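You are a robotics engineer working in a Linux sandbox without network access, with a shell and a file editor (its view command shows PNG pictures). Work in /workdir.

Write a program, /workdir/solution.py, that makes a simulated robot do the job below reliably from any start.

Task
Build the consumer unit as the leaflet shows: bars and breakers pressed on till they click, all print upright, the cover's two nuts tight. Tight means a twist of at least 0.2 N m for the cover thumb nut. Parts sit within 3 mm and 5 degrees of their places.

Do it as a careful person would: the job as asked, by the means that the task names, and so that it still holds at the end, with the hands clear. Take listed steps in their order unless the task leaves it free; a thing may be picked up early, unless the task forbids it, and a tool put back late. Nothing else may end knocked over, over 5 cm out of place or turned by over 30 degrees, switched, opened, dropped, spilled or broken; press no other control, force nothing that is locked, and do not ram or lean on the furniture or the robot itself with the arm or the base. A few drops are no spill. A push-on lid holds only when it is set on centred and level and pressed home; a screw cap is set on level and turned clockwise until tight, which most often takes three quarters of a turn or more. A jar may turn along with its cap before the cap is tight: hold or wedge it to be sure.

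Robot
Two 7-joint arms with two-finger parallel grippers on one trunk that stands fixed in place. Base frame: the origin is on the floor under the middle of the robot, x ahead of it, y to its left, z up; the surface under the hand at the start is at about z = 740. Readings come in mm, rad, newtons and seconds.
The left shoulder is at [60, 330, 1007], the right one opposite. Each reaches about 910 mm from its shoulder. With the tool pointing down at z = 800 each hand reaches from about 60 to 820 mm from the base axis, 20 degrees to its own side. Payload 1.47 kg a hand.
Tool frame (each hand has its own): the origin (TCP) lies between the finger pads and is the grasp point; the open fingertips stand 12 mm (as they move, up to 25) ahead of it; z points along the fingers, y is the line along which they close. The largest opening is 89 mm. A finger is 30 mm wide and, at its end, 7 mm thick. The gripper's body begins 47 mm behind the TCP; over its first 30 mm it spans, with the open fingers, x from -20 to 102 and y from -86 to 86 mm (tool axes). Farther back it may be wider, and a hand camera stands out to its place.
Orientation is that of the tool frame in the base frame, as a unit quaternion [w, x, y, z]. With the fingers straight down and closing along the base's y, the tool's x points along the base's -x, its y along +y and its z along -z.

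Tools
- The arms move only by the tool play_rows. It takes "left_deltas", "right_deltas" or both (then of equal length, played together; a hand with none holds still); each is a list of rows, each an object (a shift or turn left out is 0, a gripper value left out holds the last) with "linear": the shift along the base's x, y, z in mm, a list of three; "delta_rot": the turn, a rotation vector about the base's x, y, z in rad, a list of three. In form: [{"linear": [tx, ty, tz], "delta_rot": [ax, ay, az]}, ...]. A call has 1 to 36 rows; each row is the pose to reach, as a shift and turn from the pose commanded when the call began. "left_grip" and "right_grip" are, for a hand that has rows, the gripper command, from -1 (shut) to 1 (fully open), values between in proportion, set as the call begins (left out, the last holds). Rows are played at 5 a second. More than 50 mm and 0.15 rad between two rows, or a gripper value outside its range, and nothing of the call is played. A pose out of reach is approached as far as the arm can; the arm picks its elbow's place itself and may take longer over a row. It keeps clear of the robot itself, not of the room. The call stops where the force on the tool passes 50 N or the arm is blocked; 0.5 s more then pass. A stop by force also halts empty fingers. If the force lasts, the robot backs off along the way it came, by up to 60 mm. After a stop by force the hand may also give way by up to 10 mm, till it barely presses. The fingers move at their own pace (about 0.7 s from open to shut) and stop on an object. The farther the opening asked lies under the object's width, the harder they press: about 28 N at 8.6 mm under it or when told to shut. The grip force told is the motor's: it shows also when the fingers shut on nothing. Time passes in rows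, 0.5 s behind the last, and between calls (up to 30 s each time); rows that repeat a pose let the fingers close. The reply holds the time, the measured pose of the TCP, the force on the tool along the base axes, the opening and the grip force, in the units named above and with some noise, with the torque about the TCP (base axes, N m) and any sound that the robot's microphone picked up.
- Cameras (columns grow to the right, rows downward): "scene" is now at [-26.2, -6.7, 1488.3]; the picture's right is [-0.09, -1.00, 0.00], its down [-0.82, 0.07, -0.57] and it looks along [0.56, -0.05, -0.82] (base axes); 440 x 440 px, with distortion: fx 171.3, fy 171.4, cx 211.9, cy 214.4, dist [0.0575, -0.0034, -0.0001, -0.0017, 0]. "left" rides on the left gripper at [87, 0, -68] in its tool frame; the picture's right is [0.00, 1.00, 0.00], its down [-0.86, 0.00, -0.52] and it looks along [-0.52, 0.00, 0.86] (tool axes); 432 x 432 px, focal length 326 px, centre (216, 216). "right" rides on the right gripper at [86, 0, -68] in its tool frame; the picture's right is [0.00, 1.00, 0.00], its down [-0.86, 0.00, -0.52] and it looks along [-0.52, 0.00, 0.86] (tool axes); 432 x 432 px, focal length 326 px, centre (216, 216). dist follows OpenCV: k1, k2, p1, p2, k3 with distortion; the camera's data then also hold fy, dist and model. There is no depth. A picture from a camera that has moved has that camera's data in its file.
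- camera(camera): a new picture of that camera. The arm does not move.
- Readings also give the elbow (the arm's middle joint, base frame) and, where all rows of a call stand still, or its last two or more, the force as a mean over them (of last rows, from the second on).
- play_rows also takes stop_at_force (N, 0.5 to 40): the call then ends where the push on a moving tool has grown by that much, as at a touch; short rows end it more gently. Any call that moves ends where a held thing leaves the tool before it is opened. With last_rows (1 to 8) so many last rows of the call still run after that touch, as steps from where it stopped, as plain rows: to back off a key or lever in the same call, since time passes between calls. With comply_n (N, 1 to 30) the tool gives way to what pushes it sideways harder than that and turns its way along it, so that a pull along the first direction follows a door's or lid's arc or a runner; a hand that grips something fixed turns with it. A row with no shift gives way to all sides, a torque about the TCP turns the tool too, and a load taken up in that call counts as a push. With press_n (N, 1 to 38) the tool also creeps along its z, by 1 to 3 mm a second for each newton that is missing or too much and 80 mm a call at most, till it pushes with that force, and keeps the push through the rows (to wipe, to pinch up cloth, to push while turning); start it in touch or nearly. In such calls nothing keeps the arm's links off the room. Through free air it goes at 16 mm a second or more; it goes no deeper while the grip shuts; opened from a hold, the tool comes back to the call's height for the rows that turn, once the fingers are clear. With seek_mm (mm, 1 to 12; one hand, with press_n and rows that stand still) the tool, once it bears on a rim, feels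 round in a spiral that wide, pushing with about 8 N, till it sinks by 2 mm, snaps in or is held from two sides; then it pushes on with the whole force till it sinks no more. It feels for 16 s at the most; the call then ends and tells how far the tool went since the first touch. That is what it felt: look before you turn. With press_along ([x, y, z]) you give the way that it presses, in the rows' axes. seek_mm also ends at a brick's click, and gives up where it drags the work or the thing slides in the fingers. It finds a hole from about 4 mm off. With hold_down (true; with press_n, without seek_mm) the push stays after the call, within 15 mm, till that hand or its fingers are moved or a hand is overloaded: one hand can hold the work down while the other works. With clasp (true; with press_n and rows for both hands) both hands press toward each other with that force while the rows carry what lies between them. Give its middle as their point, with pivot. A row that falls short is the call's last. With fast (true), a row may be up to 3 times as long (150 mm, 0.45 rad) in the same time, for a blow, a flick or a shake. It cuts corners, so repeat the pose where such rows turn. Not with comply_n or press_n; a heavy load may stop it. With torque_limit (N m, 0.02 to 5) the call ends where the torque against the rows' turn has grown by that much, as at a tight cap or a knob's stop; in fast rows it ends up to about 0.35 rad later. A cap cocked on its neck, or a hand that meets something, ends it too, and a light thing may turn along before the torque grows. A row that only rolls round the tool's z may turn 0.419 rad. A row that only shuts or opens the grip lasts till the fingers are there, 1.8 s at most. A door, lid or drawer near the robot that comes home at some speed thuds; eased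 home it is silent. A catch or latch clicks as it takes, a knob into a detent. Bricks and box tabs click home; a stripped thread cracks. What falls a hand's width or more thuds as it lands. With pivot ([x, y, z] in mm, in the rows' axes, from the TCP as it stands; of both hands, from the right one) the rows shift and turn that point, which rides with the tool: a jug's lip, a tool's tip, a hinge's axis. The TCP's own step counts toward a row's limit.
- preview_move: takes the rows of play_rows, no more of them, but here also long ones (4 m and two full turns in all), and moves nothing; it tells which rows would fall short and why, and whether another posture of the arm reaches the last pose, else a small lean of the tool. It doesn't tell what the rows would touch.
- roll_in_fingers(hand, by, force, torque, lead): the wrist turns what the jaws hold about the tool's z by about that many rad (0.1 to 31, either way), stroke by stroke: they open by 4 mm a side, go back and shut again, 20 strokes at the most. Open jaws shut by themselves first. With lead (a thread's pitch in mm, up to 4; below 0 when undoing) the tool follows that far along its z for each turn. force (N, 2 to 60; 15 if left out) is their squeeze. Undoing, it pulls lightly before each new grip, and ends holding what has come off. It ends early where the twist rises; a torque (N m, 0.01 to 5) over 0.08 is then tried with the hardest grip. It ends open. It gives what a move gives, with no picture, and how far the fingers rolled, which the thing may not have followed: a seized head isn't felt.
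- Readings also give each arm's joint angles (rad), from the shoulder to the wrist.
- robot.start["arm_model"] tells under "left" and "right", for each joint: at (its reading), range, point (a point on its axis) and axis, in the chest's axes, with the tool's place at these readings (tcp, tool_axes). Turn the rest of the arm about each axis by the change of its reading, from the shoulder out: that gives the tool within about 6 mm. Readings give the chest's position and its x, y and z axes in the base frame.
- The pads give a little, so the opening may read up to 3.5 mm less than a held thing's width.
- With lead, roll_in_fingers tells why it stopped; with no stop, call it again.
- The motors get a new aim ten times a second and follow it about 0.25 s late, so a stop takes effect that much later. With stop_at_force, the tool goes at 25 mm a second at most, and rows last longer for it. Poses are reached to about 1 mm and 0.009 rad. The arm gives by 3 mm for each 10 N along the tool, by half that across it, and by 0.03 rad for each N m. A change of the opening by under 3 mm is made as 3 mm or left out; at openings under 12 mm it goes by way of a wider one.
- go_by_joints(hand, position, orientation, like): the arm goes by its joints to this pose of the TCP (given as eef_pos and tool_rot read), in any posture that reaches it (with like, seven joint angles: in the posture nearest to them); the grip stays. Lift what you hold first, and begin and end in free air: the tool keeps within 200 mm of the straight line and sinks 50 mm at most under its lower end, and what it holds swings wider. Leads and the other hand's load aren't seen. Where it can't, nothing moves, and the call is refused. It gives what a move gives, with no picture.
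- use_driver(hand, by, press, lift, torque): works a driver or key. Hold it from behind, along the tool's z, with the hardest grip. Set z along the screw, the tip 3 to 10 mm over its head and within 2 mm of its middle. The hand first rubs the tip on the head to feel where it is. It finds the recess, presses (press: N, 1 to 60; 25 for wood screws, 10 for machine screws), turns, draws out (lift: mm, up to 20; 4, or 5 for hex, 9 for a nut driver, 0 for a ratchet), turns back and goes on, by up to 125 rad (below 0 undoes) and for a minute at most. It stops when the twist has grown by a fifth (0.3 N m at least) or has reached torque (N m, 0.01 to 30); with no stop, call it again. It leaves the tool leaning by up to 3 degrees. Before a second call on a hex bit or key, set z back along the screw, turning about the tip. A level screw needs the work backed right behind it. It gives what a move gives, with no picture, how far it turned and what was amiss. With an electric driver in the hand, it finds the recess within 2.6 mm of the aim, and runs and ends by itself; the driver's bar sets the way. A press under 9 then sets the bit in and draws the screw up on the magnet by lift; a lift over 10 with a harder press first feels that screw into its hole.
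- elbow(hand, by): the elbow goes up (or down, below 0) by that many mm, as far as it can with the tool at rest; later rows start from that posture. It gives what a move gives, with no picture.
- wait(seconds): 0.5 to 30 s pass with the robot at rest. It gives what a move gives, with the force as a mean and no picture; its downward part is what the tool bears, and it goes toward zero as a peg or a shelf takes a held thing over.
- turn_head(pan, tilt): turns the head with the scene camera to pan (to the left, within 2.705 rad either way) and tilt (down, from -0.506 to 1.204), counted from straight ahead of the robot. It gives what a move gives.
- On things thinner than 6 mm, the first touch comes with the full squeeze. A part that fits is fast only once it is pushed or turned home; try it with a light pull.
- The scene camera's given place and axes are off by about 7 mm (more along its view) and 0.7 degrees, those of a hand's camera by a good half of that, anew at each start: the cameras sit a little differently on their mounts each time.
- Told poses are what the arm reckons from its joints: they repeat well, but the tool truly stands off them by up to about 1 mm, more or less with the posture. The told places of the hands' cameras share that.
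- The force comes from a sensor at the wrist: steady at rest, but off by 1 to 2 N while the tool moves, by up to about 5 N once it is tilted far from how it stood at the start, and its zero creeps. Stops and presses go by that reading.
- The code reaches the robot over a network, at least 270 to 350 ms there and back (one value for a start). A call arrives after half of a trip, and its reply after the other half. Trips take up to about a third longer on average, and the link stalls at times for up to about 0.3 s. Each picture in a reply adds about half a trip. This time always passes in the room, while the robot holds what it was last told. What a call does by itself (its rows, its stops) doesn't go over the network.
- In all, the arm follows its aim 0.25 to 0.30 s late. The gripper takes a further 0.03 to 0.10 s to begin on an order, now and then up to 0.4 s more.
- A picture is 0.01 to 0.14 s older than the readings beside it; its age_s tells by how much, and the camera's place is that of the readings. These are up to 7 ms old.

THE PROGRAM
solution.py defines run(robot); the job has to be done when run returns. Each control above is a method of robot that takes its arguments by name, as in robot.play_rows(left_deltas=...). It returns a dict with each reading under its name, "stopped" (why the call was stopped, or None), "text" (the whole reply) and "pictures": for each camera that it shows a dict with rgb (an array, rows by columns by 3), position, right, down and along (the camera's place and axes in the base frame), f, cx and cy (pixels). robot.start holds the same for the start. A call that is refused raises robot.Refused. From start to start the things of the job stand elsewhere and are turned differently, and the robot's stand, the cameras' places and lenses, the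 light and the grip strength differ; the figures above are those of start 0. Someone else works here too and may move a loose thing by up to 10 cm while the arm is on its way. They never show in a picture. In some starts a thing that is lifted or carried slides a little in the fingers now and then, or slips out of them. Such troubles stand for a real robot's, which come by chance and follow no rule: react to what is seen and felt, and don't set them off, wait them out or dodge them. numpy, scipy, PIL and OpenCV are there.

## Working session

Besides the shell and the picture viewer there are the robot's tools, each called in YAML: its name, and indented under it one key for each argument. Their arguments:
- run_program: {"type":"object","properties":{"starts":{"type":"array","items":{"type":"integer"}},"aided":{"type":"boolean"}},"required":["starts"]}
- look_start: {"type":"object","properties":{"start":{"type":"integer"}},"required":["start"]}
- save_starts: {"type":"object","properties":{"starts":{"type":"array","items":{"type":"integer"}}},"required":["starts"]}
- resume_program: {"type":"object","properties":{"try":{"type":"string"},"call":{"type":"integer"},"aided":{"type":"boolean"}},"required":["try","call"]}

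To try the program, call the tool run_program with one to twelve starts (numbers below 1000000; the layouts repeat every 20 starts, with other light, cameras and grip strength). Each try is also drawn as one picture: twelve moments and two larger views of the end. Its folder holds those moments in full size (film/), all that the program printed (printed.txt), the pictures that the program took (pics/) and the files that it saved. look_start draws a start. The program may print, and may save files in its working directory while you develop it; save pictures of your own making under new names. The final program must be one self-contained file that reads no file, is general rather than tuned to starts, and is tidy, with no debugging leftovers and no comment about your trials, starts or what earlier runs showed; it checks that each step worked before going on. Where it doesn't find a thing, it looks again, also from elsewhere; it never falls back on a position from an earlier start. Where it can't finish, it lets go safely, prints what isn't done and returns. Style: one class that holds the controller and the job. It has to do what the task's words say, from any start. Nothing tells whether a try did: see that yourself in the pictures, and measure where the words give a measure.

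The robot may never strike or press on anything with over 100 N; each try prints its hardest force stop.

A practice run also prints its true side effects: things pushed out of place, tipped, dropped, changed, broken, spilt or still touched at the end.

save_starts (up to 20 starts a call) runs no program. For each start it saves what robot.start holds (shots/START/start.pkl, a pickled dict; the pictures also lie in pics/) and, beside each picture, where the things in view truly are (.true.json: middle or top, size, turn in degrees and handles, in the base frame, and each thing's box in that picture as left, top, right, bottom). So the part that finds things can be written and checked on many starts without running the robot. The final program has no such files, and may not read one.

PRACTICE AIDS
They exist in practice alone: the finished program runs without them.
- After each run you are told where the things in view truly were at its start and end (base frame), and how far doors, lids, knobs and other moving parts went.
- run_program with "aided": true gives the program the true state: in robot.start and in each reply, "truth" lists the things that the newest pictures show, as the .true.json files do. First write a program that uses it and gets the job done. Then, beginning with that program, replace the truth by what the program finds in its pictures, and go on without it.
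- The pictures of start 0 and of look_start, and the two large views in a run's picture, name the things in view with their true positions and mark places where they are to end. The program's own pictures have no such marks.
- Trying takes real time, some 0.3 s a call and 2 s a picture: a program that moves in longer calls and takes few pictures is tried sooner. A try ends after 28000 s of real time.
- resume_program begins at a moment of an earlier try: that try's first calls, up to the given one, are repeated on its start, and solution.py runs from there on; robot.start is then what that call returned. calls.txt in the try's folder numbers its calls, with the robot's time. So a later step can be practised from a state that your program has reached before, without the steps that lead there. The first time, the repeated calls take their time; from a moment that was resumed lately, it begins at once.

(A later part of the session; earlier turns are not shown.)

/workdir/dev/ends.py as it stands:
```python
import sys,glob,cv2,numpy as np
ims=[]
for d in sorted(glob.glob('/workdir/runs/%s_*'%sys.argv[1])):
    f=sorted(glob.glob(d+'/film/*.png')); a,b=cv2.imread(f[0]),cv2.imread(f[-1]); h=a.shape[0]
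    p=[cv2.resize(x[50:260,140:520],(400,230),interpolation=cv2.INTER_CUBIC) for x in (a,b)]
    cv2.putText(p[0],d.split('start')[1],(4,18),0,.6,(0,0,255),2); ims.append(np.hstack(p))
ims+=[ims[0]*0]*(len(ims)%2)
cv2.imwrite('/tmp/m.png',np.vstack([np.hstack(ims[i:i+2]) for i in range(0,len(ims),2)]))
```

run_program:
  starts: [182,183,184,185,186,187,188,189,190,191,192,193]
  aided: true

```text
start 182: the program ran to its end; ended at 2104 s after 1077 calls; force stops 1, the hardest at 52 N; side effects: none; picture: runs/035_start182/film.png
truly, at the start (base frame, mm): consumer unit base middle [441.0, -100.0, 776.0], turned -91.0 degrees; consumer unit cover middle [364.0, -413.0, 750.0], turned -101.0 degrees; neutral terminal bar middle [288.0, -61.0, 747.0], turned 87.0 degrees; earth terminal bar middle [247.0, 51.0, 747.0], turned 129.0 degrees; insulated busbar middle [233.0, -123.0, 746.0], turned 95.0 degrees; main switch module middle [378.0, 103.0, 758.0], turned 102.0 degrees; earth leakage module middle [421.0, 350.0, 758.0], turned -159.0 degrees; hob breaker module middle [233.0, 230.0, 749.0], turned -135.0 degrees; oven breaker module middle [434.0, 228.0, 749.0], turned 128.0 degrees; socket breaker module middle [496.0, 106.0, 749.0], turned -29.0 degrees; fridge breaker module middle [560.0, 220.0, 749.0], turned -10.0 degrees; light breaker module middle [350.0, 231.0, 749.0], turned 63.0 degrees; cover thumb nut middle [541.0, -303.0, 748.0], turned 125.0 degrees; cover thumb nut middle [665.0, -326.0, 748.0], turned 133.0 degrees; leaflet middle [787.0, -47.0, 873.0], turned -98.0 degrees
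truly, at the end (base frame, mm): consumer unit base middle [443.0, -102.0, 776.0], turned -91.0 degrees; consumer unit cover middle [443.0, -103.0, 804.0], turned -91.0 degrees; main switch module middle [433.0, -165.0, 782.0], turned -91.0 degrees; earth leakage module middle [434.0, -130.0, 782.0], turned -91.0 degrees; hob breaker module middle [435.0, -102.0, 783.0], turned -91.0 degrees; oven breaker module middle [435.0, -84.0, 783.0], turned -91.0 degrees; socket breaker module middle [436.0, -66.0, 782.0], turned -91.0 degrees; fridge breaker module middle [436.0, -48.0, 782.0], turned -91.0 degrees; light breaker module middle [436.0, -30.0, 783.0], turned -91.0 degrees; cover thumb nut middle [445.0, -1.0, 805.0], turned -127.0 degrees; cover thumb nut middle [441.0, -203.0, 805.0], turned 142.0 degrees
The first nut is tight at 0.45 N m.
The second nut is tight at 0.40 N m.

start 183: the program ran to its end; ended at 1971 s after 1018 calls; force stops 1, the hardest at 51 N; side effects: none; picture: runs/035_start183/film.png
truly, at the start (base frame, mm): consumer unit base middle [515.0, -100.0, 776.0], turned -90.0 degrees; consumer unit cover middle [432.0, -394.0, 750.0], turned -177.0 degrees; neutral terminal bar middle [317.0, -172.0, 747.0], turned 60.0 degrees; earth terminal bar middle [306.0, 31.0, 747.0], turned 100.0 degrees; insulated busbar middle [383.0, -77.0, 746.0], turned 92.0 degrees; main switch module middle [521.0, 89.0, 758.0], turned -55.0 degrees; earth leakage module middle [418.0, 236.0, 758.0], turned -91.0 degrees; hob breaker module middle [449.0, 381.0, 749.0], turned 149.0 degrees; oven breaker module middle [627.0, 126.0, 749.0], turned 135.0 degrees; socket breaker module middle [391.0, 155.0, 749.0], turned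 -106.0 degrees; fridge breaker module middle [539.0, 252.0, 749.0], turned -15.0 degrees; light breaker module middle [343.0, 376.0, 749.0], turned -141.0 degrees; cover thumb nut middle [616.0, -406.0, 748.0], turned -32.0 degrees; cover thumb nut middle [666.0, -112.0, 748.0], turned 50.0 degrees; leaflet middle [823.0, -117.0, 873.0], turned -97.0 degrees
truly, at the end (base frame, mm): consumer unit base middle [514.0, -101.0, 776.0], turned -90.0 degrees; consumer unit cover middle [513.0, -102.0, 804.0], turned -90.0 degrees; main switch module middle [506.0, -165.0, 782.0], turned -90.0 degrees; earth leakage module middle [506.0, -129.0, 783.0], turned -90.0 degrees; hob breaker module middle [506.0, -101.0, 783.0], turned -90.0 degrees; oven breaker module middle [506.0, -83.0, 783.0], turned -90.0 degrees; socket breaker module middle [506.0, -65.0, 783.0], turned -90.0 degrees; fridge breaker module middle [506.0, -47.0, 783.0], turned -90.0 degrees; light breaker module middle [506.0, -29.0, 783.0], turned -90.0 degrees; cover thumb nut middle [514.0, -202.0, 805.0], turned 14.0 degrees; cover thumb nut middle [514.0, 0.0, 805.0], turned 6.0 degrees
The first nut is tight at 0.32 N m.
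The second nut is tight at 0.42 N m.

start 184: the program ran to its end; ended at 1910 s after 996 calls; force stops 3, the hardest at 50 N; side effects: none; picture: runs/035_start184/film.png
truly, at the start (base frame, mm): consumer unit base middle [452.0, -6.0, 776.0], turned -87.0 degrees; consumer unit cover middle [366.0, -365.0, 750.0], turned 27.0 degrees; neutral terminal bar middle [483.0, -178.0, 747.0], turned 161.0 degrees; earth terminal bar middle [250.0, 93.0, 747.0], turned -53.0 degrees; insulated busbar middle [323.0, 45.0, 753.0], turned -89.0 degrees; main switch module middle [272.0, 221.0, 758.0], turned 128.0 degrees; earth leakage module middle [613.0, -62.0, 758.0], turned 155.0 degrees; hob breaker module middle [433.0, 405.0, 749.0], turned -59.0 degrees; oven breaker module middle [613.0, 317.0, 749.0], turned 31.0 degrees; socket breaker module middle [387.0, 228.0, 749.0], turned 162.0 degrees; fridge breaker module middle [317.0, 501.0, 749.0], turned 177.0 degrees; light breaker module middle [317.0, 376.0, 749.0], turned 96.0 degrees; cover thumb nut middle [312.0, -181.0, 748.0], turned 93.0 degrees; cover thumb nut middle [597.0, -273.0, 748.0], turned 162.0 degrees; leaflet middle [782.0, -37.0, 873.0], turned -91.0 degrees
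truly, at the end (base frame, mm): consumer unit base middle [451.0, -7.0, 776.0], turned -87.0 degrees; consumer unit cover middle [451.0, -8.0, 804.0], turned -87.0 degrees; main switch module middle [446.0, -71.0, 783.0], turned -87.0 degrees; earth leakage module middle [445.0, -35.0, 782.0], turned -87.0 degrees; hob breaker module middle [444.0, -7.0, 783.0], turned -87.0 degrees; oven breaker module middle [443.0, 11.0, 783.0], turned -87.0 degrees; socket breaker module middle [442.0, 29.0, 782.0], turned -87.0 degrees; fridge breaker module middle [441.0, 47.0, 782.0], turned -87.0 degrees; light breaker module middle [440.0, 65.0, 783.0], turned -87.0 degrees; cover thumb nut middle [447.0, 94.0, 805.0], turned -133.0 degrees; cover thumb nut middle [456.0, -108.0, 805.0], turned -118.0 degrees
The first nut is tight at 0.33 N m.
The second nut is tight at 0.35 N m.

start 185: the program ran to its end; ended at 1859 s after 974 calls; force stops 1, the hardest at 50 N; side effects: none; picture: runs/035_start185/film.png
truly, at the start (base frame, mm): consumer unit base middle [556.0, -68.0, 776.0], turned -86.0 degrees; consumer unit cover middle [478.0, -458.0, 750.0], turned -8.0 degrees; neutral terminal bar middle [376.0, 94.0, 747.0], turned 75.0 degrees; earth terminal bar middle [396.0, -261.0, 747.0], turned -165.0 degrees; insulated busbar middle [382.0, -45.0, 753.0], turned -103.0 degrees; main switch module middle [475.0, 130.0, 758.0], turned -19.0 degrees; earth leakage module middle [713.0, 124.0, 758.0], turned -179.0 degrees; hob breaker module middle [408.0, 429.0, 749.0], turned 7.0 degrees; oven breaker module middle [340.0, 242.0, 749.0], turned -178.0 degrees; socket breaker module middle [638.0, 240.0, 749.0], turned -129.0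 degrees; fridge breaker module middle [492.0, 281.0, 749.0], turned -173.0 degrees; light breaker module middle [612.0, 126.0, 749.0], turned -78.0 degrees; cover thumb nut middle [539.0, -282.0, 748.0], turned -135.0 degrees; cover thumb nut middle [700.0, -283.0, 748.0], turned -1.0 degrees
truly, at the end (base frame, mm): consumer unit base middle [556.0, -68.0, 776.0], turned -86.0 degrees; consumer unit cover middle [556.0, -67.0, 804.0], turned -86.0 degrees; main switch module middle [552.0, -132.0, 782.0], turned -86.0 degrees; earth leakage module middle [550.0, -95.0, 782.0], turned -86.0 degrees; hob breaker module middle [548.0, -68.0, 782.0], turned -86.0 degrees; oven breaker module middle [547.0, -50.0, 782.0], turned -86.0 degrees; socket breaker module middle [545.0, -32.0, 783.0], turned -86.0 degrees; fridge breaker module middle [544.0, -14.0, 783.0], turned -86.0 degrees; light breaker module middle [543.0, 4.0, 783.0], turned -86.0 degrees; cover thumb nut middle [563.0, -168.0, 805.0], turned -99.0 degrees; cover thumb nut middle [548.0, 33.0, 805.0], turned 23.0 degrees
The first nut is tight at 0.37 N m.
The second nut is tight at 0.42 N m.

start 186: the program ran to its end; ended at 1913 s after 983 calls; force stops 4, the hardest at 50 N; side effects: none; picture: runs/035_start186/film.png
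truly, at the start (base frame, mm): consumer unit base middle [500.0, -24.0, 776.0], turned -87.0 degrees; consumer unit cover middle [502.0, -381.0, 750.0], turned -1.0 degrees; neutral terminal bar middle [350.0, -77.0, 747.0], turned 87.0 degrees; earth terminal bar middle [342.0, 77.0, 747.0], turned 62.0 degrees; insulated busbar middle [301.0, -163.0, 746.0], turned -87.0 degrees; main switch module middle [593.0, 196.0, 758.0], turned 69.0 degrees; earth leakage module middle [310.0, 229.0, 758.0], turned -32.0 degrees; hob breaker module middle [480.0, 264.0, 749.0], turned 180.0 degrees; oven breaker module middle [582.0, 336.0, 775.0], turned 57.0 degrees; socket breaker module middle [444.0, 422.0, 749.0], turned 98.0 degrees; fridge breaker module middle [450.0, 149.0, 749.0], turned 94.0 degrees; light breaker module middle [646.0, -93.0, 749.0], turned 178.0 degrees; cover thumb nut middle [703.0, -276.0, 748.0], turned -118.0 degrees; cover thumb nut middle [559.0, -235.0, 748.0], turned 131.0 degrees
truly, at the end (base frame, mm): consumer unit base middle [499.0, -25.0, 776.0], turned -87.0 degrees; consumer unit cover middle [499.0, -26.0, 804.0], turned -87.0 degrees; main switch module middle [495.0, -89.0, 782.0], turned -87.0 degrees; earth leakage module middle [493.0, -53.0, 782.0], turned -87.0 degrees; hob breaker module middle [491.0, -25.0, 783.0], turned -87.0 degrees; oven breaker module middle [491.0, -7.0, 783.0], turned -87.0 degrees; socket breaker module middle [490.0, 11.0, 783.0], turned -87.0 degrees; fridge breaker module middle [488.0, 29.0, 783.0], turned -87.0 degrees; light breaker module middle [488.0, 47.0, 783.0], turned -87.0 degrees; cover thumb nut middle [494.0, 76.0, 805.0], turned -116.0 degrees; cover thumb nut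 middle [505.0, -126.0, 805.0], turned 125.0 degrees
The first nut is tight at 0.34 N m.
The second nut is tight at 0.36 N m.

start 187: the program ran to its end; ended at 2097 s after 1082 calls; force stops 1, the hardest at 50 N; side effects: none; picture: runs/035_start187/film.png
truly, at the start (base frame, mm): consumer unit base middle [497.0, -136.0, 776.0], turned 13.0 degrees; consumer unit cover middle [389.0, -435.0, 750.0], turned -90.0 degrees; neutral terminal bar middle [254.0, -230.0, 747.0], turned 83.0 degrees; earth terminal bar middle [272.0, -58.0, 747.0], turned -89.0 degrees; insulated busbar middle [315.0, -202.0, 753.0], turned -105.0 degrees; main switch module middle [361.0, 359.0, 758.0], turned 27.0 degrees; earth leakage module middle [540.0, 256.0, 758.0], turned -90.0 degrees; hob breaker module middle [237.0, 44.0, 749.0], turned -144.0 degrees; oven breaker module middle [556.0, 81.0, 749.0], turned -161.0 degrees; socket breaker module middle [308.0, 136.0, 749.0], turned -65.0 degrees; fridge breaker module middle [427.0, 158.0, 749.0], turned -74.0 degrees; light breaker module middle [301.0, 246.0, 749.0], turned 5.0 degrees; cover thumb nut middle [626.0, -332.0, 748.0], turned 160.0 degrees; cover thumb nut middle [578.0, -400.0, 748.0], turned -178.0 degrees; leaflet middle [786.0, -62.0, 873.0], turned -92.0 degrees
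truly, at the end (base frame, mm): consumer unit base middle [497.0, -137.0, 776.0], turned 13.0 degrees; consumer unit cover middle [498.0, -137.0, 804.0], turned 13.0 degrees; main switch module middle [561.0, -130.0, 783.0], turned 13.0 degrees; earth leakage module middle [526.0, -138.0, 783.0], turned 13.0 degrees; hob breaker module middle [499.0, -145.0, 782.0], turned 13.0 degrees; oven breaker module middle [482.0, -149.0, 782.0], turned 13.0 degrees; socket breaker module middle [465.0, -153.0, 783.0], turned 13.0 degrees; fridge breaker module middle [447.0, -157.0, 782.0], turned 13.0 degrees; light breaker module middle [429.0, -162.0, 782.0], turned 13.0 degrees; cover thumb nut middle [399.0, -160.0, 805.0], turned 157.0 degrees; cover thumb nut middle [596.0, -114.0, 805.0], turned -168.0 degrees
The first nut is tight at 0.34 N m.
The second nut is tight at 0.32 N m.

start 188: the program ran to its end; ended at 1899 s after 972 calls; force stops 3, the hardest at 50 N; side effects: none; picture: runs/035_start188/film.png
truly, at the start (base frame, mm): consumer unit base middle [588.0, -51.0, 776.0], turned -19.0 degrees; consumer unit cover middle [460.0, -373.0, 750.0], turned -84.0 degrees; neutral terminal bar middle [351.0, -152.0, 747.0], turned -75.0 degrees; earth terminal bar middle [355.0, 10.0, 747.0], turned -137.0 degrees; insulated busbar middle [418.0, -50.0, 753.0], turned -90.0 degrees; main switch module middle [372.0, 113.0, 758.0], turned 109.0 degrees; earth leakage module middle [683.0, 165.0, 758.0], turned -72.0 degrees; hob breaker module middle [608.0, 346.0, 749.0], turned -141.0 degrees; oven breaker module middle [515.0, 216.0, 749.0], turned -155.0 degrees; socket breaker module middle [393.0, 214.0, 749.0], turned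 -93.0 degrees; fridge breaker module middle [562.0, 129.0, 749.0], turned -53.0 degrees; light breaker module middle [530.0, 468.0, 749.0], turned 34.0 degrees; cover thumb nut middle [616.0, -305.0, 748.0], turned -73.0 degrees; cover thumb nut middle [642.0, -232.0, 748.0], turned -177.0 degrees
truly, at the end (base frame, mm): consumer unit base middle [589.0, -50.0, 776.0], turned -20.0 degrees; consumer unit cover middle [590.0, -50.0, 804.0], turned -20.0 degrees; main switch module middle [646.0, -79.0, 783.0], turned -20.0 degrees; earth leakage module middle [613.0, -67.0, 783.0], turned -20.0 degrees; hob breaker module middle [587.0, -58.0, 783.0], turned -20.0 degrees; oven breaker module middle [570.0, -52.0, 783.0], turned -20.0 degrees; socket breaker module middle [553.0, -46.0, 782.0], turned -20.0 degrees; fridge breaker module middle [536.0, -40.0, 783.0], turned -20.0 degrees; light breaker module middle [519.0, -34.0, 783.0], turned -20.0 degrees; cover thumb nut middle [494.0, -17.0, 805.0], turned -64.0 degrees
The first nut is tight at 0.35 N m.
The second nut is tight at 0.45 N m.

start 189: the program ran to its end; ended at 1876 s after 1000 calls; force stops 2, the hardest at 50 N; side effects: none; picture: runs/035_start189/film.png
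truly, at the start (base frame, mm): consumer unit base middle [498.0, -130.0, 776.0], turned -97.0 degrees; consumer unit cover middle [401.0, -481.0, 750.0], turned -160.0 degrees; neutral terminal bar middle [261.0, -269.0, 747.0], turned 68.0 degrees; earth terminal bar middle [340.0, 33.0, 747.0], turned -114.0 degrees; insulated busbar middle [529.0, 80.0, 746.0], turned 175.0 degrees; main switch module middle [457.0, 182.0, 758.0], turned -75.0 degrees; earth leakage module middle [591.0, 187.0, 758.0], turned 105.0 degrees; hob breaker module middle [261.0, 272.0, 749.0], turned -27.0 degrees; oven breaker module middle [310.0, 143.0, 749.0], turned -171.0 degrees; socket breaker module middle [559.0, 314.0, 749.0], turned 160.0 degrees; fridge breaker module middle [296.0, -69.0, 749.0], turned -83.0 degrees; light breaker module middle [378.0, 341.0, 749.0], turned -164.0 degrees; cover thumb nut middle [330.0, -258.0, 748.0], turned 53.0 degrees; cover thumb nut middle [670.0, -400.0, 748.0], turned -152.0 degrees; leaflet middle [755.0, -78.0, 873.0], turned -89.0 degrees
truly, at the end (base frame, mm): consumer unit base middle [499.0, -130.0, 776.0], turned -98.0 degrees; consumer unit cover middle [500.0, -130.0, 804.0], turned -98.0 degrees; main switch module middle [483.0, -192.0, 783.0], turned -98.0 degrees; earth leakage module middle [488.0, -157.0, 783.0], turned -98.0 degrees; hob breaker module middle [492.0, -129.0, 782.0], turned -98.0 degrees; oven breaker module middle [494.0, -112.0, 783.0], turned -98.0 degrees; socket breaker module middle [496.0, -94.0, 782.0], turned -98.0 degrees; fridge breaker module middle [499.0, -76.0, 782.0], turned -98.0 degrees; light breaker module middle [501.0, -58.0, 783.0], turned -98.0 degrees; cover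 thumb nut middle [486.0, -231.0, 805.0], turned 77.0 degrees; cover thumb nut middle [512.0, -30.0, 805.0], turned -70.0 degrees
The first nut is tight at 0.33 N m.
The second nut is tight at 0.42 N m.

start 190: the program ran to its end; ended at 2244 s after 1149 calls; force stops 1, the hardest at 50 N; side effects: none; picture: runs/035_start190/film.png
truly, at the start (base frame, mm): consumer unit base middle [453.0, -122.0, 776.0], turned -83.0 degrees; consumer unit cover middle [406.0, -458.0, 750.0], turned -63.0 degrees; neutral terminal bar middle [473.0, 70.0, 747.0], turned -111.0 degrees; earth terminal bar middle [266.0, 93.0, 747.0], turned -66.0 degrees; insulated busbar middle [292.0, -158.0, 753.0], turned -92.0 degrees; main switch module middle [469.0, 228.0, 758.0], turned -150.0 degrees; earth leakage module middle [568.0, 75.0, 758.0], turned 163.0 degrees; hob breaker module middle [223.0, 208.0, 749.0], turned -178.0 degrees; oven breaker module middle [375.0, 87.0, 749.0], turned 135.0 degrees; socket breaker module middle [326.0, 245.0, 775.0], turned -154.0 degrees; fridge breaker module middle [338.0, 354.0, 749.0], turned -67.0 degrees; light breaker module middle [614.0, 191.0, 749.0], turned 16.0 degrees; cover thumb nut middle [579.0, -309.0, 748.0], turned 6.0 degrees; cover thumb nut middle [714.0, -417.0, 748.0], turned 55.0 degrees; leaflet middle [786.0, -105.0, 873.0], turned -98.0 degrees
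truly, at the end (base frame, mm): consumer unit base middle [452.0, -123.0, 776.0], turned -84.0 degrees; consumer unit cover middle [452.0, -122.0, 804.0], turned -84.0 degrees; main switch module middle [451.0, -187.0, 783.0], turned -84.0 degrees; earth leakage module middle [447.0, -151.0, 783.0], turned -84.0 degrees; hob breaker module middle [445.0, -124.0, 783.0], turned -84.0 degrees; oven breaker module middle [443.0, -106.0, 783.0], turned -84.0 degrees; socket breaker module middle [441.0, -88.0, 783.0], turned -84.0 degrees; fridge breaker module middle [439.0, -70.0, 782.0], turned -84.0 degrees; light breaker module middle [437.0, -52.0, 783.0], turned -84.0 degrees; cover thumb nut middle [463.0, -223.0, 805.0], turned 177.0 degrees; cover thumb nut middle [441.0, -22.0, 805.0], turned 44.0 degrees
The first nut is tight at 0.42 N m.
The second nut is tight at 0.33 N m.

start 191: the program ran to its end; ended at 1900 s after 963 calls; force stops 2, the hardest at 50 N; side effects: none; picture: runs/035_start191/film.png
truly, at the start (base frame, mm): consumer unit base middle [552.0, -165.0, 776.0], turned -74.0 degrees; consumer unit cover middle [433.0, -463.0, 750.0], turned 80.0 degrees; neutral terminal bar middle [292.0, -191.0, 747.0], turned -105.0 degrees; earth terminal bar middle [319.0, -93.0, 753.0], turned -85.0 degrees; insulated busbar middle [352.0, -162.0, 753.0], turned -89.0 degrees; main switch module middle [354.0, 124.0, 758.0], turned 24.0 degrees; earth leakage module middle [547.0, 286.0, 758.0], turned 73.0 degrees; hob breaker module middle [521.0, 59.0, 749.0], turned 128.0 degrees; oven breaker module middle [333.0, -9.0, 749.0], turned 75.0 degrees; socket breaker module middle [282.0, 94.0, 749.0], turned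 -160.0 degrees; fridge breaker module middle [327.0, 332.0, 749.0], turned -163.0 degrees; light breaker module middle [665.0, 92.0, 749.0], turned -7.0 degrees; cover thumb nut middle [632.0, -357.0, 748.0], turned -154.0 degrees; cover thumb nut middle [363.0, -294.0, 748.0], turned -154.0 degrees; leaflet middle [823.0, -217.0, 873.0], turned -86.0 degrees
truly, at the end (base frame, mm): consumer unit base middle [552.0, -166.0, 776.0], turned -74.0 degrees; consumer unit cover middle [552.0, -165.0, 804.0], turned -74.0 degrees; main switch module middle [562.0, -229.0, 783.0], turned -74.0 degrees; earth leakage module middle [552.0, -195.0, 783.0], turned -74.0 degrees; hob breaker module middle [545.0, -168.0, 782.0], turned -74.0 degrees; oven breaker module middle [540.0, -151.0, 782.0], turned -74.0 degrees; socket breaker module middle [535.0, -134.0, 782.0], turned -74.0 degrees; fridge breaker module middle [530.0, -116.0, 782.0], turned -74.0 degrees; light breaker module middle [524.0, -99.0, 783.0], turned -74.0 degrees; cover thumb nut middle [580.0, -263.0, 805.0], turned -154.0 degrees; cover thumb nut middle [524.0, -69.0, 805.0], turned -162.0 degrees
The first nut is tight at 0.35 N m.
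The second nut is tight at 0.33 N m.

start 192: the program ran to its end; ended at 2030 s after 1020 calls; force stops 1, the hardest at 50 N; side effects: none; picture: runs/035_start192/film.png
truly, at the start (base frame, mm): consumer unit base middle [527.0, -177.0, 776.0], turned -88.0 degrees; consumer unit cover middle [427.0, -478.0, 750.0], turned -32.0 degrees; neutral terminal bar middle [317.0, -229.0, 747.0], turned 145.0 degrees; earth terminal bar middle [363.0, -53.0, 747.0], turned -138.0 degrees; insulated busbar middle [278.0, -20.0, 746.0], turned -88.0 degrees; main switch module middle [593.0, 304.0, 758.0], turned -160.0 degrees; earth leakage module middle [615.0, 23.0, 758.0], turned -7.0 degrees; hob breaker module middle [545.0, 148.0, 749.0], turned 84.0 degrees; oven breaker module middle [396.0, 98.0, 749.0], turned 61.0 degrees; socket breaker module middle [390.0, 358.0, 749.0], turned 148.0 degrees; fridge breaker module middle [330.0, -138.0, 749.0], turned 82.0 degrees; light breaker module middle [363.0, 221.0, 749.0], turned -137.0 degrees; cover thumb nut middle [673.0, -320.0, 748.0], turned -92.0 degrees; cover thumb nut middle [633.0, -455.0, 748.0], turned -39.0 degrees; leaflet middle [823.0, -225.0, 873.0], turned -83.0 degrees
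truly, at the end (base frame, mm): consumer unit base middle [526.0, -179.0, 776.0], turned -88.0 degrees; consumer unit cover middle [526.0, -178.0, 804.0], turned -88.0 degrees; main switch module middle [520.0, -242.0, 782.0], turned -88.0 degrees; earth leakage module middle [518.0, -206.0, 783.0], turned -88.0 degrees; hob breaker module middle [518.0, -179.0, 783.0], turned -88.0 degrees; oven breaker module middle [518.0, -161.0, 782.0], turned -88.0 degrees; socket breaker module middle [517.0, -143.0, 783.0], turned -88.0 degrees; fridge breaker module middle [516.0, -125.0, 783.0], turned -88.0 degrees; light breaker module middle [516.0, -107.0, 783.0], turned -88.0 degrees; cover thumb nut middle [523.0, -78.0, 805.0], turned -116.0 degrees; cover thumb nut middle [529.0, -280.0, 805.0], turned -45.0 degrees
The first nut is tight at 0.44 N m.
The second nut is tight at 0.45 N m.

start 193: the program ran to its end; ended at 2078 s after 1066 calls; force stops 2, the hardest at 50 N; side effects: none; picture: runs/035_start193/film.png
truly, at the start (base frame, mm): consumer unit base middle [695.0, -109.0, 776.0], turned 98.0 degrees; consumer unit cover middle [571.0, -390.0, 750.0], turned -83.0 degrees; neutral terminal bar middle [510.0, -163.0, 747.0], turned 62.0 degrees; earth terminal bar middle [482.0, 250.0, 747.0], turned -164.0 degrees; insulated busbar middle [683.0, 194.0, 746.0], turned -156.0 degrees; main switch module middle [752.0, 94.0, 758.0], turned 87.0 degrees; earth leakage module middle [613.0, 85.0, 758.0], turned -80.0 degrees; hob breaker module middle [449.0, 28.0, 749.0], turned 158.0 degrees; oven breaker module middle [832.0, 215.0, 749.0], turned -102.0 degrees; socket breaker module middle [570.0, 447.0, 749.0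], turned -60.0 degrees; fridge breaker module middle [470.0, 141.0, 749.0], turned -87.0 degrees; light breaker module middle [565.0, 373.0, 749.0], turned -60.0 degrees; cover thumb nut middle [718.0, -405.0, 748.0], turned 179.0 degrees; cover thumb nut middle [841.0, -293.0, 748.0], turned -69.0 degrees
truly, at the end (base frame, mm): consumer unit base middle [696.0, -109.0, 776.0], turned 98.0 degrees; consumer unit cover middle [696.0, -109.0, 804.0], turned 97.0 degrees; main switch module middle [695.0, -45.0, 783.0], turned 98.0 degrees; earth leakage module middle [700.0, -81.0, 783.0], turned 98.0 degrees; hob breaker module middle [704.0, -108.0, 783.0], turned 98.0 degrees; oven breaker module middle [707.0, -125.0, 783.0], turned 98.0 degrees; socket breaker module middle [709.0, -143.0, 783.0], turned 98.0 degrees; fridge breaker module middle [711.0, -161.0, 783.0], turned 98.0 degrees; light breaker module middle [713.0, -178.0, 783.0], turned 98.0 degrees; cover thumb nut middle [682.0, -9.0, 805.0], turned -166.0 degrees; cover thumb nut middle [709.0, -209.0, 805.0], turned 14.0 degrees
The first nut is tight at 0.32 N m.
The second nut is tight at 0.38 N m.
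```

```bash
cd /workdir; for s in 182 183 184 185 186 187 188 189 190 191 192 193; do echo "$s: $(grep -E "^TROUBLE|^DONE" runs/035_start$s/log.txt | grep -B1 TROUBLE | grep -v '^--' | cut -c1-70 | tr '\n' ';')"; done; python dev/ends.py 035
```

```text
182: DONE neutral bar t 527.300;TROUBLE advance it does not stand in its place;
183: 
184: 
185: DONE fridge breaker t 1080.100;TROUBLE advance it does not go down to its place;
186: 
187: DONE earth leakage module t 642.800;TROUBLE advance it is the other way round;TROUBLE advance it does not go down to its place;TROUBLE advance it does not go down to its place;
188: 
189: 
190: TROUBLE advance the busbar is no longer where it was;TROUBLE advance it slipped out of the fingers;TROUBLE advance it slipped out of the fingers;DONE oven breaker t 1117.900;TROUBLE posture [ 0.73  0.08 -0.15  2.24  0.02  0.82 -1.12];TROUBLE advance the arm was stopped: stopped (right hand): the held th;TROUBLE advance it slipped out of the fingers;DONE first nut t 1932.500;TROUBLE advance it slipped out of the fingers;
191: 
192: DONE light breaker t 1292.800;TROUBLE advance it slipped out of the fingers;
193: DONE busbar t 218.200;TROUBLE advance the fingers did not get hold of it;
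```

View /tmp/m.png

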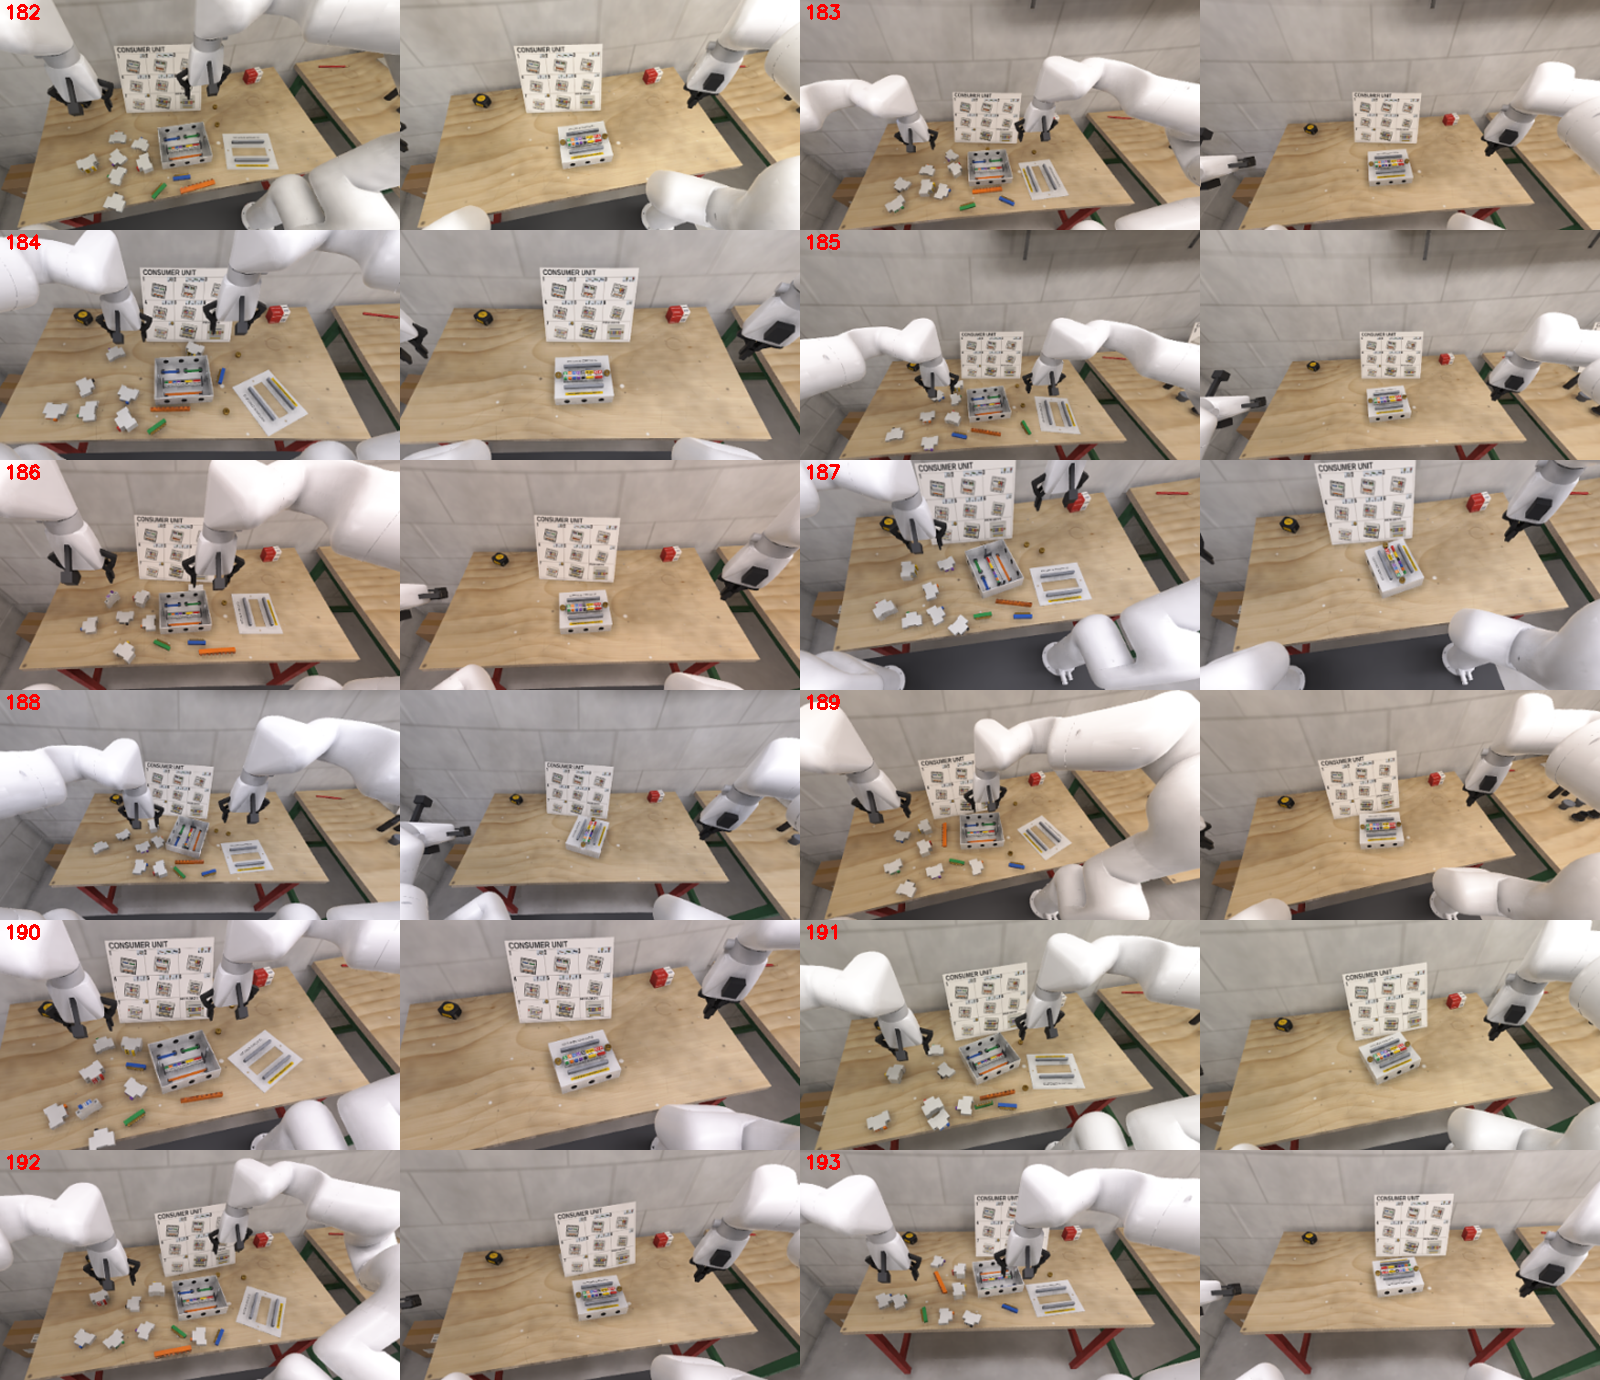

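```bash
cd /workdir; ls; ls dev | tr '\n' ' '
```

```text
__pycache__
dev
mk.sh
pics
runs
shots
solution.py
src
start0
v
base.py basedet.py bb.py cal2.py cams17.pkl crop.py det.py dg.sh e1.py e2.py e3.py e4.py e5.py e6.py e7.py echo.py ed.py ends.py fing.py fing2.py flip.py flip2.py hist.py hooks.py hooks2.py hooks3_chaos.txt hooks3_drag.txt hooks3_flip.txt hooks3_lean.txt insp.py kin.py lay.py lg.sh lookscore.py mb.pkl mb.py mb2.py mc.py meas.py mm.py mont.py ncases.pkl ncases.py nutcol.py nutdet.py off.py pa.py pb.py picks.py postures.pkl pr.sh ptest.py rect.py seats.py seatstat.py sh.py survscore.py t1.py t10.py t11.py t12.py t13.py t2.py t3.py t4.py t5.py t6.py t7.py t8.py t9.py tcases.pkl tcases.py tcases_old.pkl tdbg.py teval.py tilts.py tr.py tumb.py vt.py 
```

```bash
cd /workdir; sed -n 58,330p src/p3*
```

```text
    # ------------------------------------------------------------ the arms' model

    @staticmethod
    def read_arm(start, hand):
        model = start["arm_model"][hand]
        chest = frame(np.transpose(start["chest axes"]), start["chest position"])
        axes, points = unit(rotate(chest[:3, :3], model["axis"])), place(chest, model["point"])
        wrist_end = points[6] + axes[6] * dot(points[5] - points[6], axes[6])
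        links = {2: beam(points[1], points[3], 70, 60, axes[3], 50),
                 3: beam(points[3], points[4], 70, 55, axes[3], 45),
                 5: beam(points[5], wrist_end, 70, 50, axes[5], 45)}
        return SimpleNamespace(
            at=np.array(model["at"]), limits=np.array(model["range"]), axes=axes, points=points, links=links,
            tool=chest @ frame(squared(np.transpose(model["tool_axes"])), model["tcp"]))

    def joint_motion(self, hand, joint, change):
        return spin(self.arms[hand].axes[joint], change, self.arms[hand].points[joint])

    def forward(self, hand, postures):
        """The tool's pose and the links' boxes at joint angles."""
        arm, motion, links = self.arms[hand], np.eye(4), []
        for joint in range(7):
            motion = motion @ self.joint_motion(hand, joint, postures[..., joint] - arm.at[joint])
            if joint in arm.links:
                links.append(motion @ arm.links[joint])
        return motion @ arm.tool, np.stack(links, -3)

    def postures(self, hand, tools):
        """The joint angles that reach each tool pose, for many angles of the last joint."""
        arm = self.arms[hand]
        w, shoulder, elbow, wrist = arm.axes, arm.points[0], arm.points[3], arm.points[4]
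        upper, fore = elbow - shoulder, wrist - elbow
        d7 = np.linspace(*arm.limits[6], 64) - arm.at[6]
        motion = (tools @ inverse(arm.tool))[:, None] @ self.joint_motion(hand, 6, -d7)
        v = rotate(motion[..., :3, :3].swapaxes(-1, -2), shoulder - motion[..., :3, 3]) - wrist
        d4 = angles_for(upper, w[3], fore, (dot(v, v) - upper @ upper - fore @ fore) / 2)
        d4 = d4[int(upper @ np.cross(w[3], fore) > 0)]
        u = place(self.joint_motion(hand, 3, -d4), shoulder) - wrist
        d6 = angles_for(w[4], w[5], v, dot(w[4], u))
        d5 = angle_about(w[4], rotate(turn(w[5], d6), v), u)
        rest = motion[..., :3, :3] @ (turn(w[3], d4) @ turn(w[4], d5) @ turn(w[5], d6)).swapaxes(-1, -2)
        third = rotate(rest, w[2])
        d2 = angles_for(w[0], w[1], w[2], dot(w[0], third))
        d1 = angle_about(w[0], rotate(turn(w[1], d2), w[2]), third)
        second = rotate(turn(w[1], -d2), rotate(turn(w[0], -d1), rotate(rest, w[1])))
        changes = np.stack(np.broadcast_arrays(d1, d2, angle_about(w[2], w[1], second), d4, d5, d6, d7), -1)
        middle = arm.limits.mean(1)
        angles = (arm.at + changes - middle + np.pi) % (2 * np.pi) - np.pi + middle
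        return np.moveaxis(angles, 2, 0).reshape(len(tools), -1, 7)

    def strain(self, hand, postures):
        """A posture's cost: near its limits, stretched out or with the elbow swung aside."""
        limits = self.arms[hand].limits
        margin = np.minimum(postures - limits[:, 0], limits[:, 1] - postures)
        cost = (10 * (np.maximum(0.5 - margin, 0) ** 2).sum(-1) + 8 * np.maximum(0.95 - postures[..., 3], 0) ** 2
                + 0.5 * postures[..., 2] ** 2 + 0.2 * postures[..., 4] ** 2)
        return np.where(margin.min(-1) > 0.15, cost, np.inf)

    @staticmethod
    def bent_back(postures, tools):
        """Whether the wrist is bent back with the tool nearly level, which go_by_joints does not keep to."""
        return (postures[..., 5] < 0) & (tools[..., 2, 2] > -0.28)

    def reach(self, hand, tools, hovers=None):
        """The cost of reaching each tool pose straight from its hover, and the posture there."""
        costs, chosen, now = [np.zeros(0)], [np.zeros((0, 7))], self.joints(hand)
        shoulder = shift(self.arms[OTHER[hand]].points[0]) @ box(-110, 110, -110, 110, -300, 200)
        obstacles = np.concatenate([self.obstacles(), [shoulder]])
        for first in range(0, len(tools), 40):
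            postures = self.postures(hand, tools[first:first + 40])
            cost = self.strain(hand, postures) + 0.03 * np.nan_to_num((postures - now) ** 2).sum(-1)
            cost[self.bent_back(postures, tools[first:first + 40, None])] = np.inf
            best = np.arange(len(cost)), cost.argmin(1)
            cost, posture = cost[best], np.nan_to_num(postures[best])
            cost[clearance(self.forward(hand, posture)[1], obstacles, 12) < 10] = np.inf
            if hovers is not None:
                postures = self.postures(hand, hovers[first:first + 40])
                change = np.nan_to_num((postures - posture[:, None]) ** 2).sum(-1)
                extra = np.where(change < 1.5, 0.3 * self.strain(hand, postures) + change, np.inf)
                extra[self.bent_back(postures, hovers[first:first + 40, None])] = np.inf
                best = best[0], extra.argmin(1)
                cost, posture = cost + extra[best], np.nan_to_num(postures[best])
                cost[clearance(self.forward(hand, posture)[1], obstacles, 12) < 10] = np.inf
            costs.append(cost)
            chosen.append(posture)
        return np.concatenate(costs), np.concatenate(chosen)

    # ------------------------------------------------------------ what is where

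    def tool(self, hand):
        quaternion = np.roll(self.state[hand + "_tool_rot"], -1)
        return frame(Rotation.from_quat(quaternion).as_matrix(), self.state[hand + "_eef_pos"])

    def joints(self, hand):
        return np.array(self.state[hand + "_joint angles"], float)

    def width(self, hand):
        return self.state[hand + "_width"]

    def force(self, hand):
        return np.array(self.state.get(hand + "_mean force") or self.state[hand + "_force"], float)

    def shape(self, name):
        return self.shapes[KINDS[name].shape]

    def hand_boxes(self, hand):
        """The gripper and what it holds, in the tool's frame."""
        boxes = gripper_boxes(self.width(hand))
        if hand not in self.held:
            return boxes
        return np.concatenate([boxes, self.held[hand].pose @ self.shape(self.held[hand].name).boxes])

    def arm_boxes(self, hand, postures):
        tools, links = self.forward(hand, postures)
        return np.concatenate([tools[..., None, :, :] @ self.hand_boxes(hand), links], -3)

    def solids(self, *without):
        """The boxes of the things at rest."""
        poses = dict(self.poses)
        if "base" in poses:
            poses.update({name: poses["base"] @ seat for name, seat in self.placed.items()})
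        return np.concatenate([NO_BOXES] + [pose @ self.shape(name).boxes
                                            for name, pose in poses.items() if name not in without])

    def obstacles(self, *without):
        """The table and the things on it; for what is not found yet, all the room it could take."""
        boxes = [box(-200, 1500, -1200, 1200, self.table - 100, self.table + STUD_TOP * bool(self.lost))]
        if "leaflet" in self.poses:
            boxes.append(self.poses["leaflet"] @ beam((0, -95, 1), (0, 93, 264), 216, 7, overhang=6))
        else:
            boxes.append(box(600, 1500, -1200, 1200, self.table, self.table + 270))
        return np.concatenate([boxes, self.solids(*without)])

    # ------------------------------------------------------------ moving

    def command(self, control, **arguments):
        """Calls one of the robot's controls and tells why it was stopped, if it was."""
        self.state = getattr(self.robot, control)(**arguments)
        if any(line.startswith("heard") and ("snap" in line or "click" in line)
               for line in self.state["text"].splitlines()):
            self.clicked.add(self.next_part())
        self.check_grips()
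        return self.state["stopped"]

    def nudge(self, hand, way, swing=(0, 0, 0), step=30.0, roll=0.12, delay=0, hold=0, **options):
        """Shifts and turns the tool along a straight line, with still rows before and after."""
        way, swing = np.asarray(way, float), np.asarray(swing, float)
        count = int(np.clip(np.ceil(max(length(way) / step, length(swing) / roll)), 1, 36 - delay - hold))
        rows = [{"linear": (share * way).tolist(), "delta_rot": (share * swing).tolist()}
                for share in np.clip(np.arange(1 - delay, count + hold + 1) / count, 0, 1)]
        return self.command("play_rows", **{hand + "_deltas": rows}, **options)

    def glide(self, hand, goal, gain=1.0, **options):
        now = self.tool(hand)
        way, swing = goal[:3, 3] - now[:3, 3], turn_vector(goal[:3, :3] @ now[:3, :3].T)
        return self.nudge(hand, gain * way, gain * swing, **options)

    def settle(self, hand, goal, point=(0, 0, 0), within=0.35):
        """Corrects the tool's pose till a point that rides with it is at its goal."""
        for _ in range(5):
            distance, angle = apart(self.tool(hand), goal, point)
            if distance < within and angle < 0.02 * within:
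                break
            self.glide(hand, goal, 1.0 if distance > 2 else 0.8, step=10, hold=1)
        if apart(self.tool(hand), goal, point)[0] > 2.5:
            raise RuntimeError("the hand does not get to its place")

    @staticmethod
    def grip(hand, opening):
        return {hand + "_grip": float(np.clip(2 * opening / FULL_OPENING - 1, -1, 1))}

    def open_to(self, hand, opening):
        self.nudge(hand, (0, 0, 0), **self.grip(hand, opening))

    def grips(self, hand, grasp):
        """Whether the fingers stand at a grasp's width, less what the pads give."""
        return abs(self.width(hand) - grasp.widths[0] + 1) < 3

    def check_grips(self):
        """Raises if a part has left the fingers, and notes where to look for it."""
        for hand, held in list(self.held.items()):
            if self.width(hand) < 3:
                self.lost[held.name] = self.tool(hand)[:3, 3]
                del self.held[hand]
                raise RuntimeError("it slipped out of the fingers")

    def route(self, hand, goal):
        """Postures by way of which the arm gets to a goal clear of everything."""
        start, limits = self.joints(hand), self.arms[hand].limits
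        obstacles = np.concatenate([self.obstacles(), self.arm_boxes(OTHER[hand], self.joints(OTHER[hand]))])

        def room(postures):
            return clearance(self.arm_boxes(hand, postures), obstacles, 20)

        def clear(a, b):
            path = np.linspace(a, b, int(abs(b - a).max() / 0.05) + 3)
            allowed = np.minimum(ends[0] + 40 * length(path - start), ends[1] + 40 * length(path - goal))
            return (room(path) > np.minimum(allowed, 18) - 2).all()

        ends = room(np.array([start, goal]))
        if ends[1] < 1:
            raise RuntimeError("there is no room for the arm")
        if clear(start, goal):
            return [goal]
        detours = self.random.normal((0, -0.2, 0, 0, 0, 0, 0), (0.25, 0.2, 0.1, 0.25, 0.1, 0.3, 0.1), (90, 7))
        vias = start + self.random.choice((0, 0.5, 1), (90, 1)) * (goal - start) + detours
        vias = np.clip(vias[np.argsort(length(detours))], limits[:, 0] + 0.2, limits[:, 1] - 0.2)
        leaving, arriving = [], []
        for via in vias[(room(vias) > 18) & ~self.bent_back(vias, self.forward(hand, vias)[0])]:
            out, back = clear(start, via), clear(via, goal)
            if out and back:
                return [via, goal]
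            leaving += [via] * int(out)
            arriving += [via] * int(back)
        for a, b in itertools.product(leaving[:8], arriving[:8]):
            if clear(a, b):
                return [a, b, goal]
        raise RuntimeError("there is no clear way for the arm")

    def swing(self, hand, goal, tool=None, splits=3):
        """Goes straight in joint space, in legs along which the tool stays near a straight line."""
        path = np.linspace(self.joints(hand), goal, 9)
        tools = self.forward(hand, path)[0]
        tool, points = tools[-1] if tool is None else tool, tools[:, :3, 3]
        straight = (length(points - np.linspace(points[0], points[-1], 9)).max() < 150
                    and points[:, 2].min() > points[[0, -1], 2].min() - 35)
        if straight or not splits:
            try:
                stopped = self.command(
                    "go_by_joints", hand=hand, position=tool[:3, 3].tolist(), like=goal.tolist(),
                    orientation=np.roll(Rotation.from_matrix(tool[:3, :3]).as_quat(), 1).tolist())
                if stopped:
                    raise RuntimeError(f"the arm was stopped: {stopped}")
                return
            except self.robot.Refused:
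                if not splits:
                    raise
        self.swing(hand, path[4], None, splits - 1)
        self.swing(hand, goal, tool, splits - 1)

    def travel(self, hand, posture, tool=None, make_way=True):
        """Takes an arm through free air to a posture, after the other one has made way."""
        other = OTHER[hand]
        path = self.arm_boxes(hand, np.linspace(self.joints(hand), posture, 8))
        if make_way and clearance(path, self.arm_boxes(other, self.joints(other)), 70).min() < 70:
            self.park(other)
        *vias, goal = self.route(hand, posture)
        for via in vias:
            self.swing(hand, via)
        self.swing(hand, goal, tool)

    def go_to(self, hand, tool, onward=None, make_way=True):
        """Travels to a tool pose, in a posture from which the arm can glide on to another."""
        cost, posture = self.reach(hand, tool[None]) if onward is None else self.reach(hand, onward[None], tool[None])
        if not np.isfinite(cost[0]):
            raise RuntimeError("a pose is out of reach")
        self.travel(hand, posture[0], tool, make_way)

    def park(self, hand):
        side = 1 if hand == "left" else -1
        tool = frame(turn(Z, 0.5 * side) @ turn(X, np.pi), (360, 470 * side, self.table + 300))
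        if apart(self.tool(hand), tool)[0] > 20:
            self.go_to(hand, tool, make_way=False)
```

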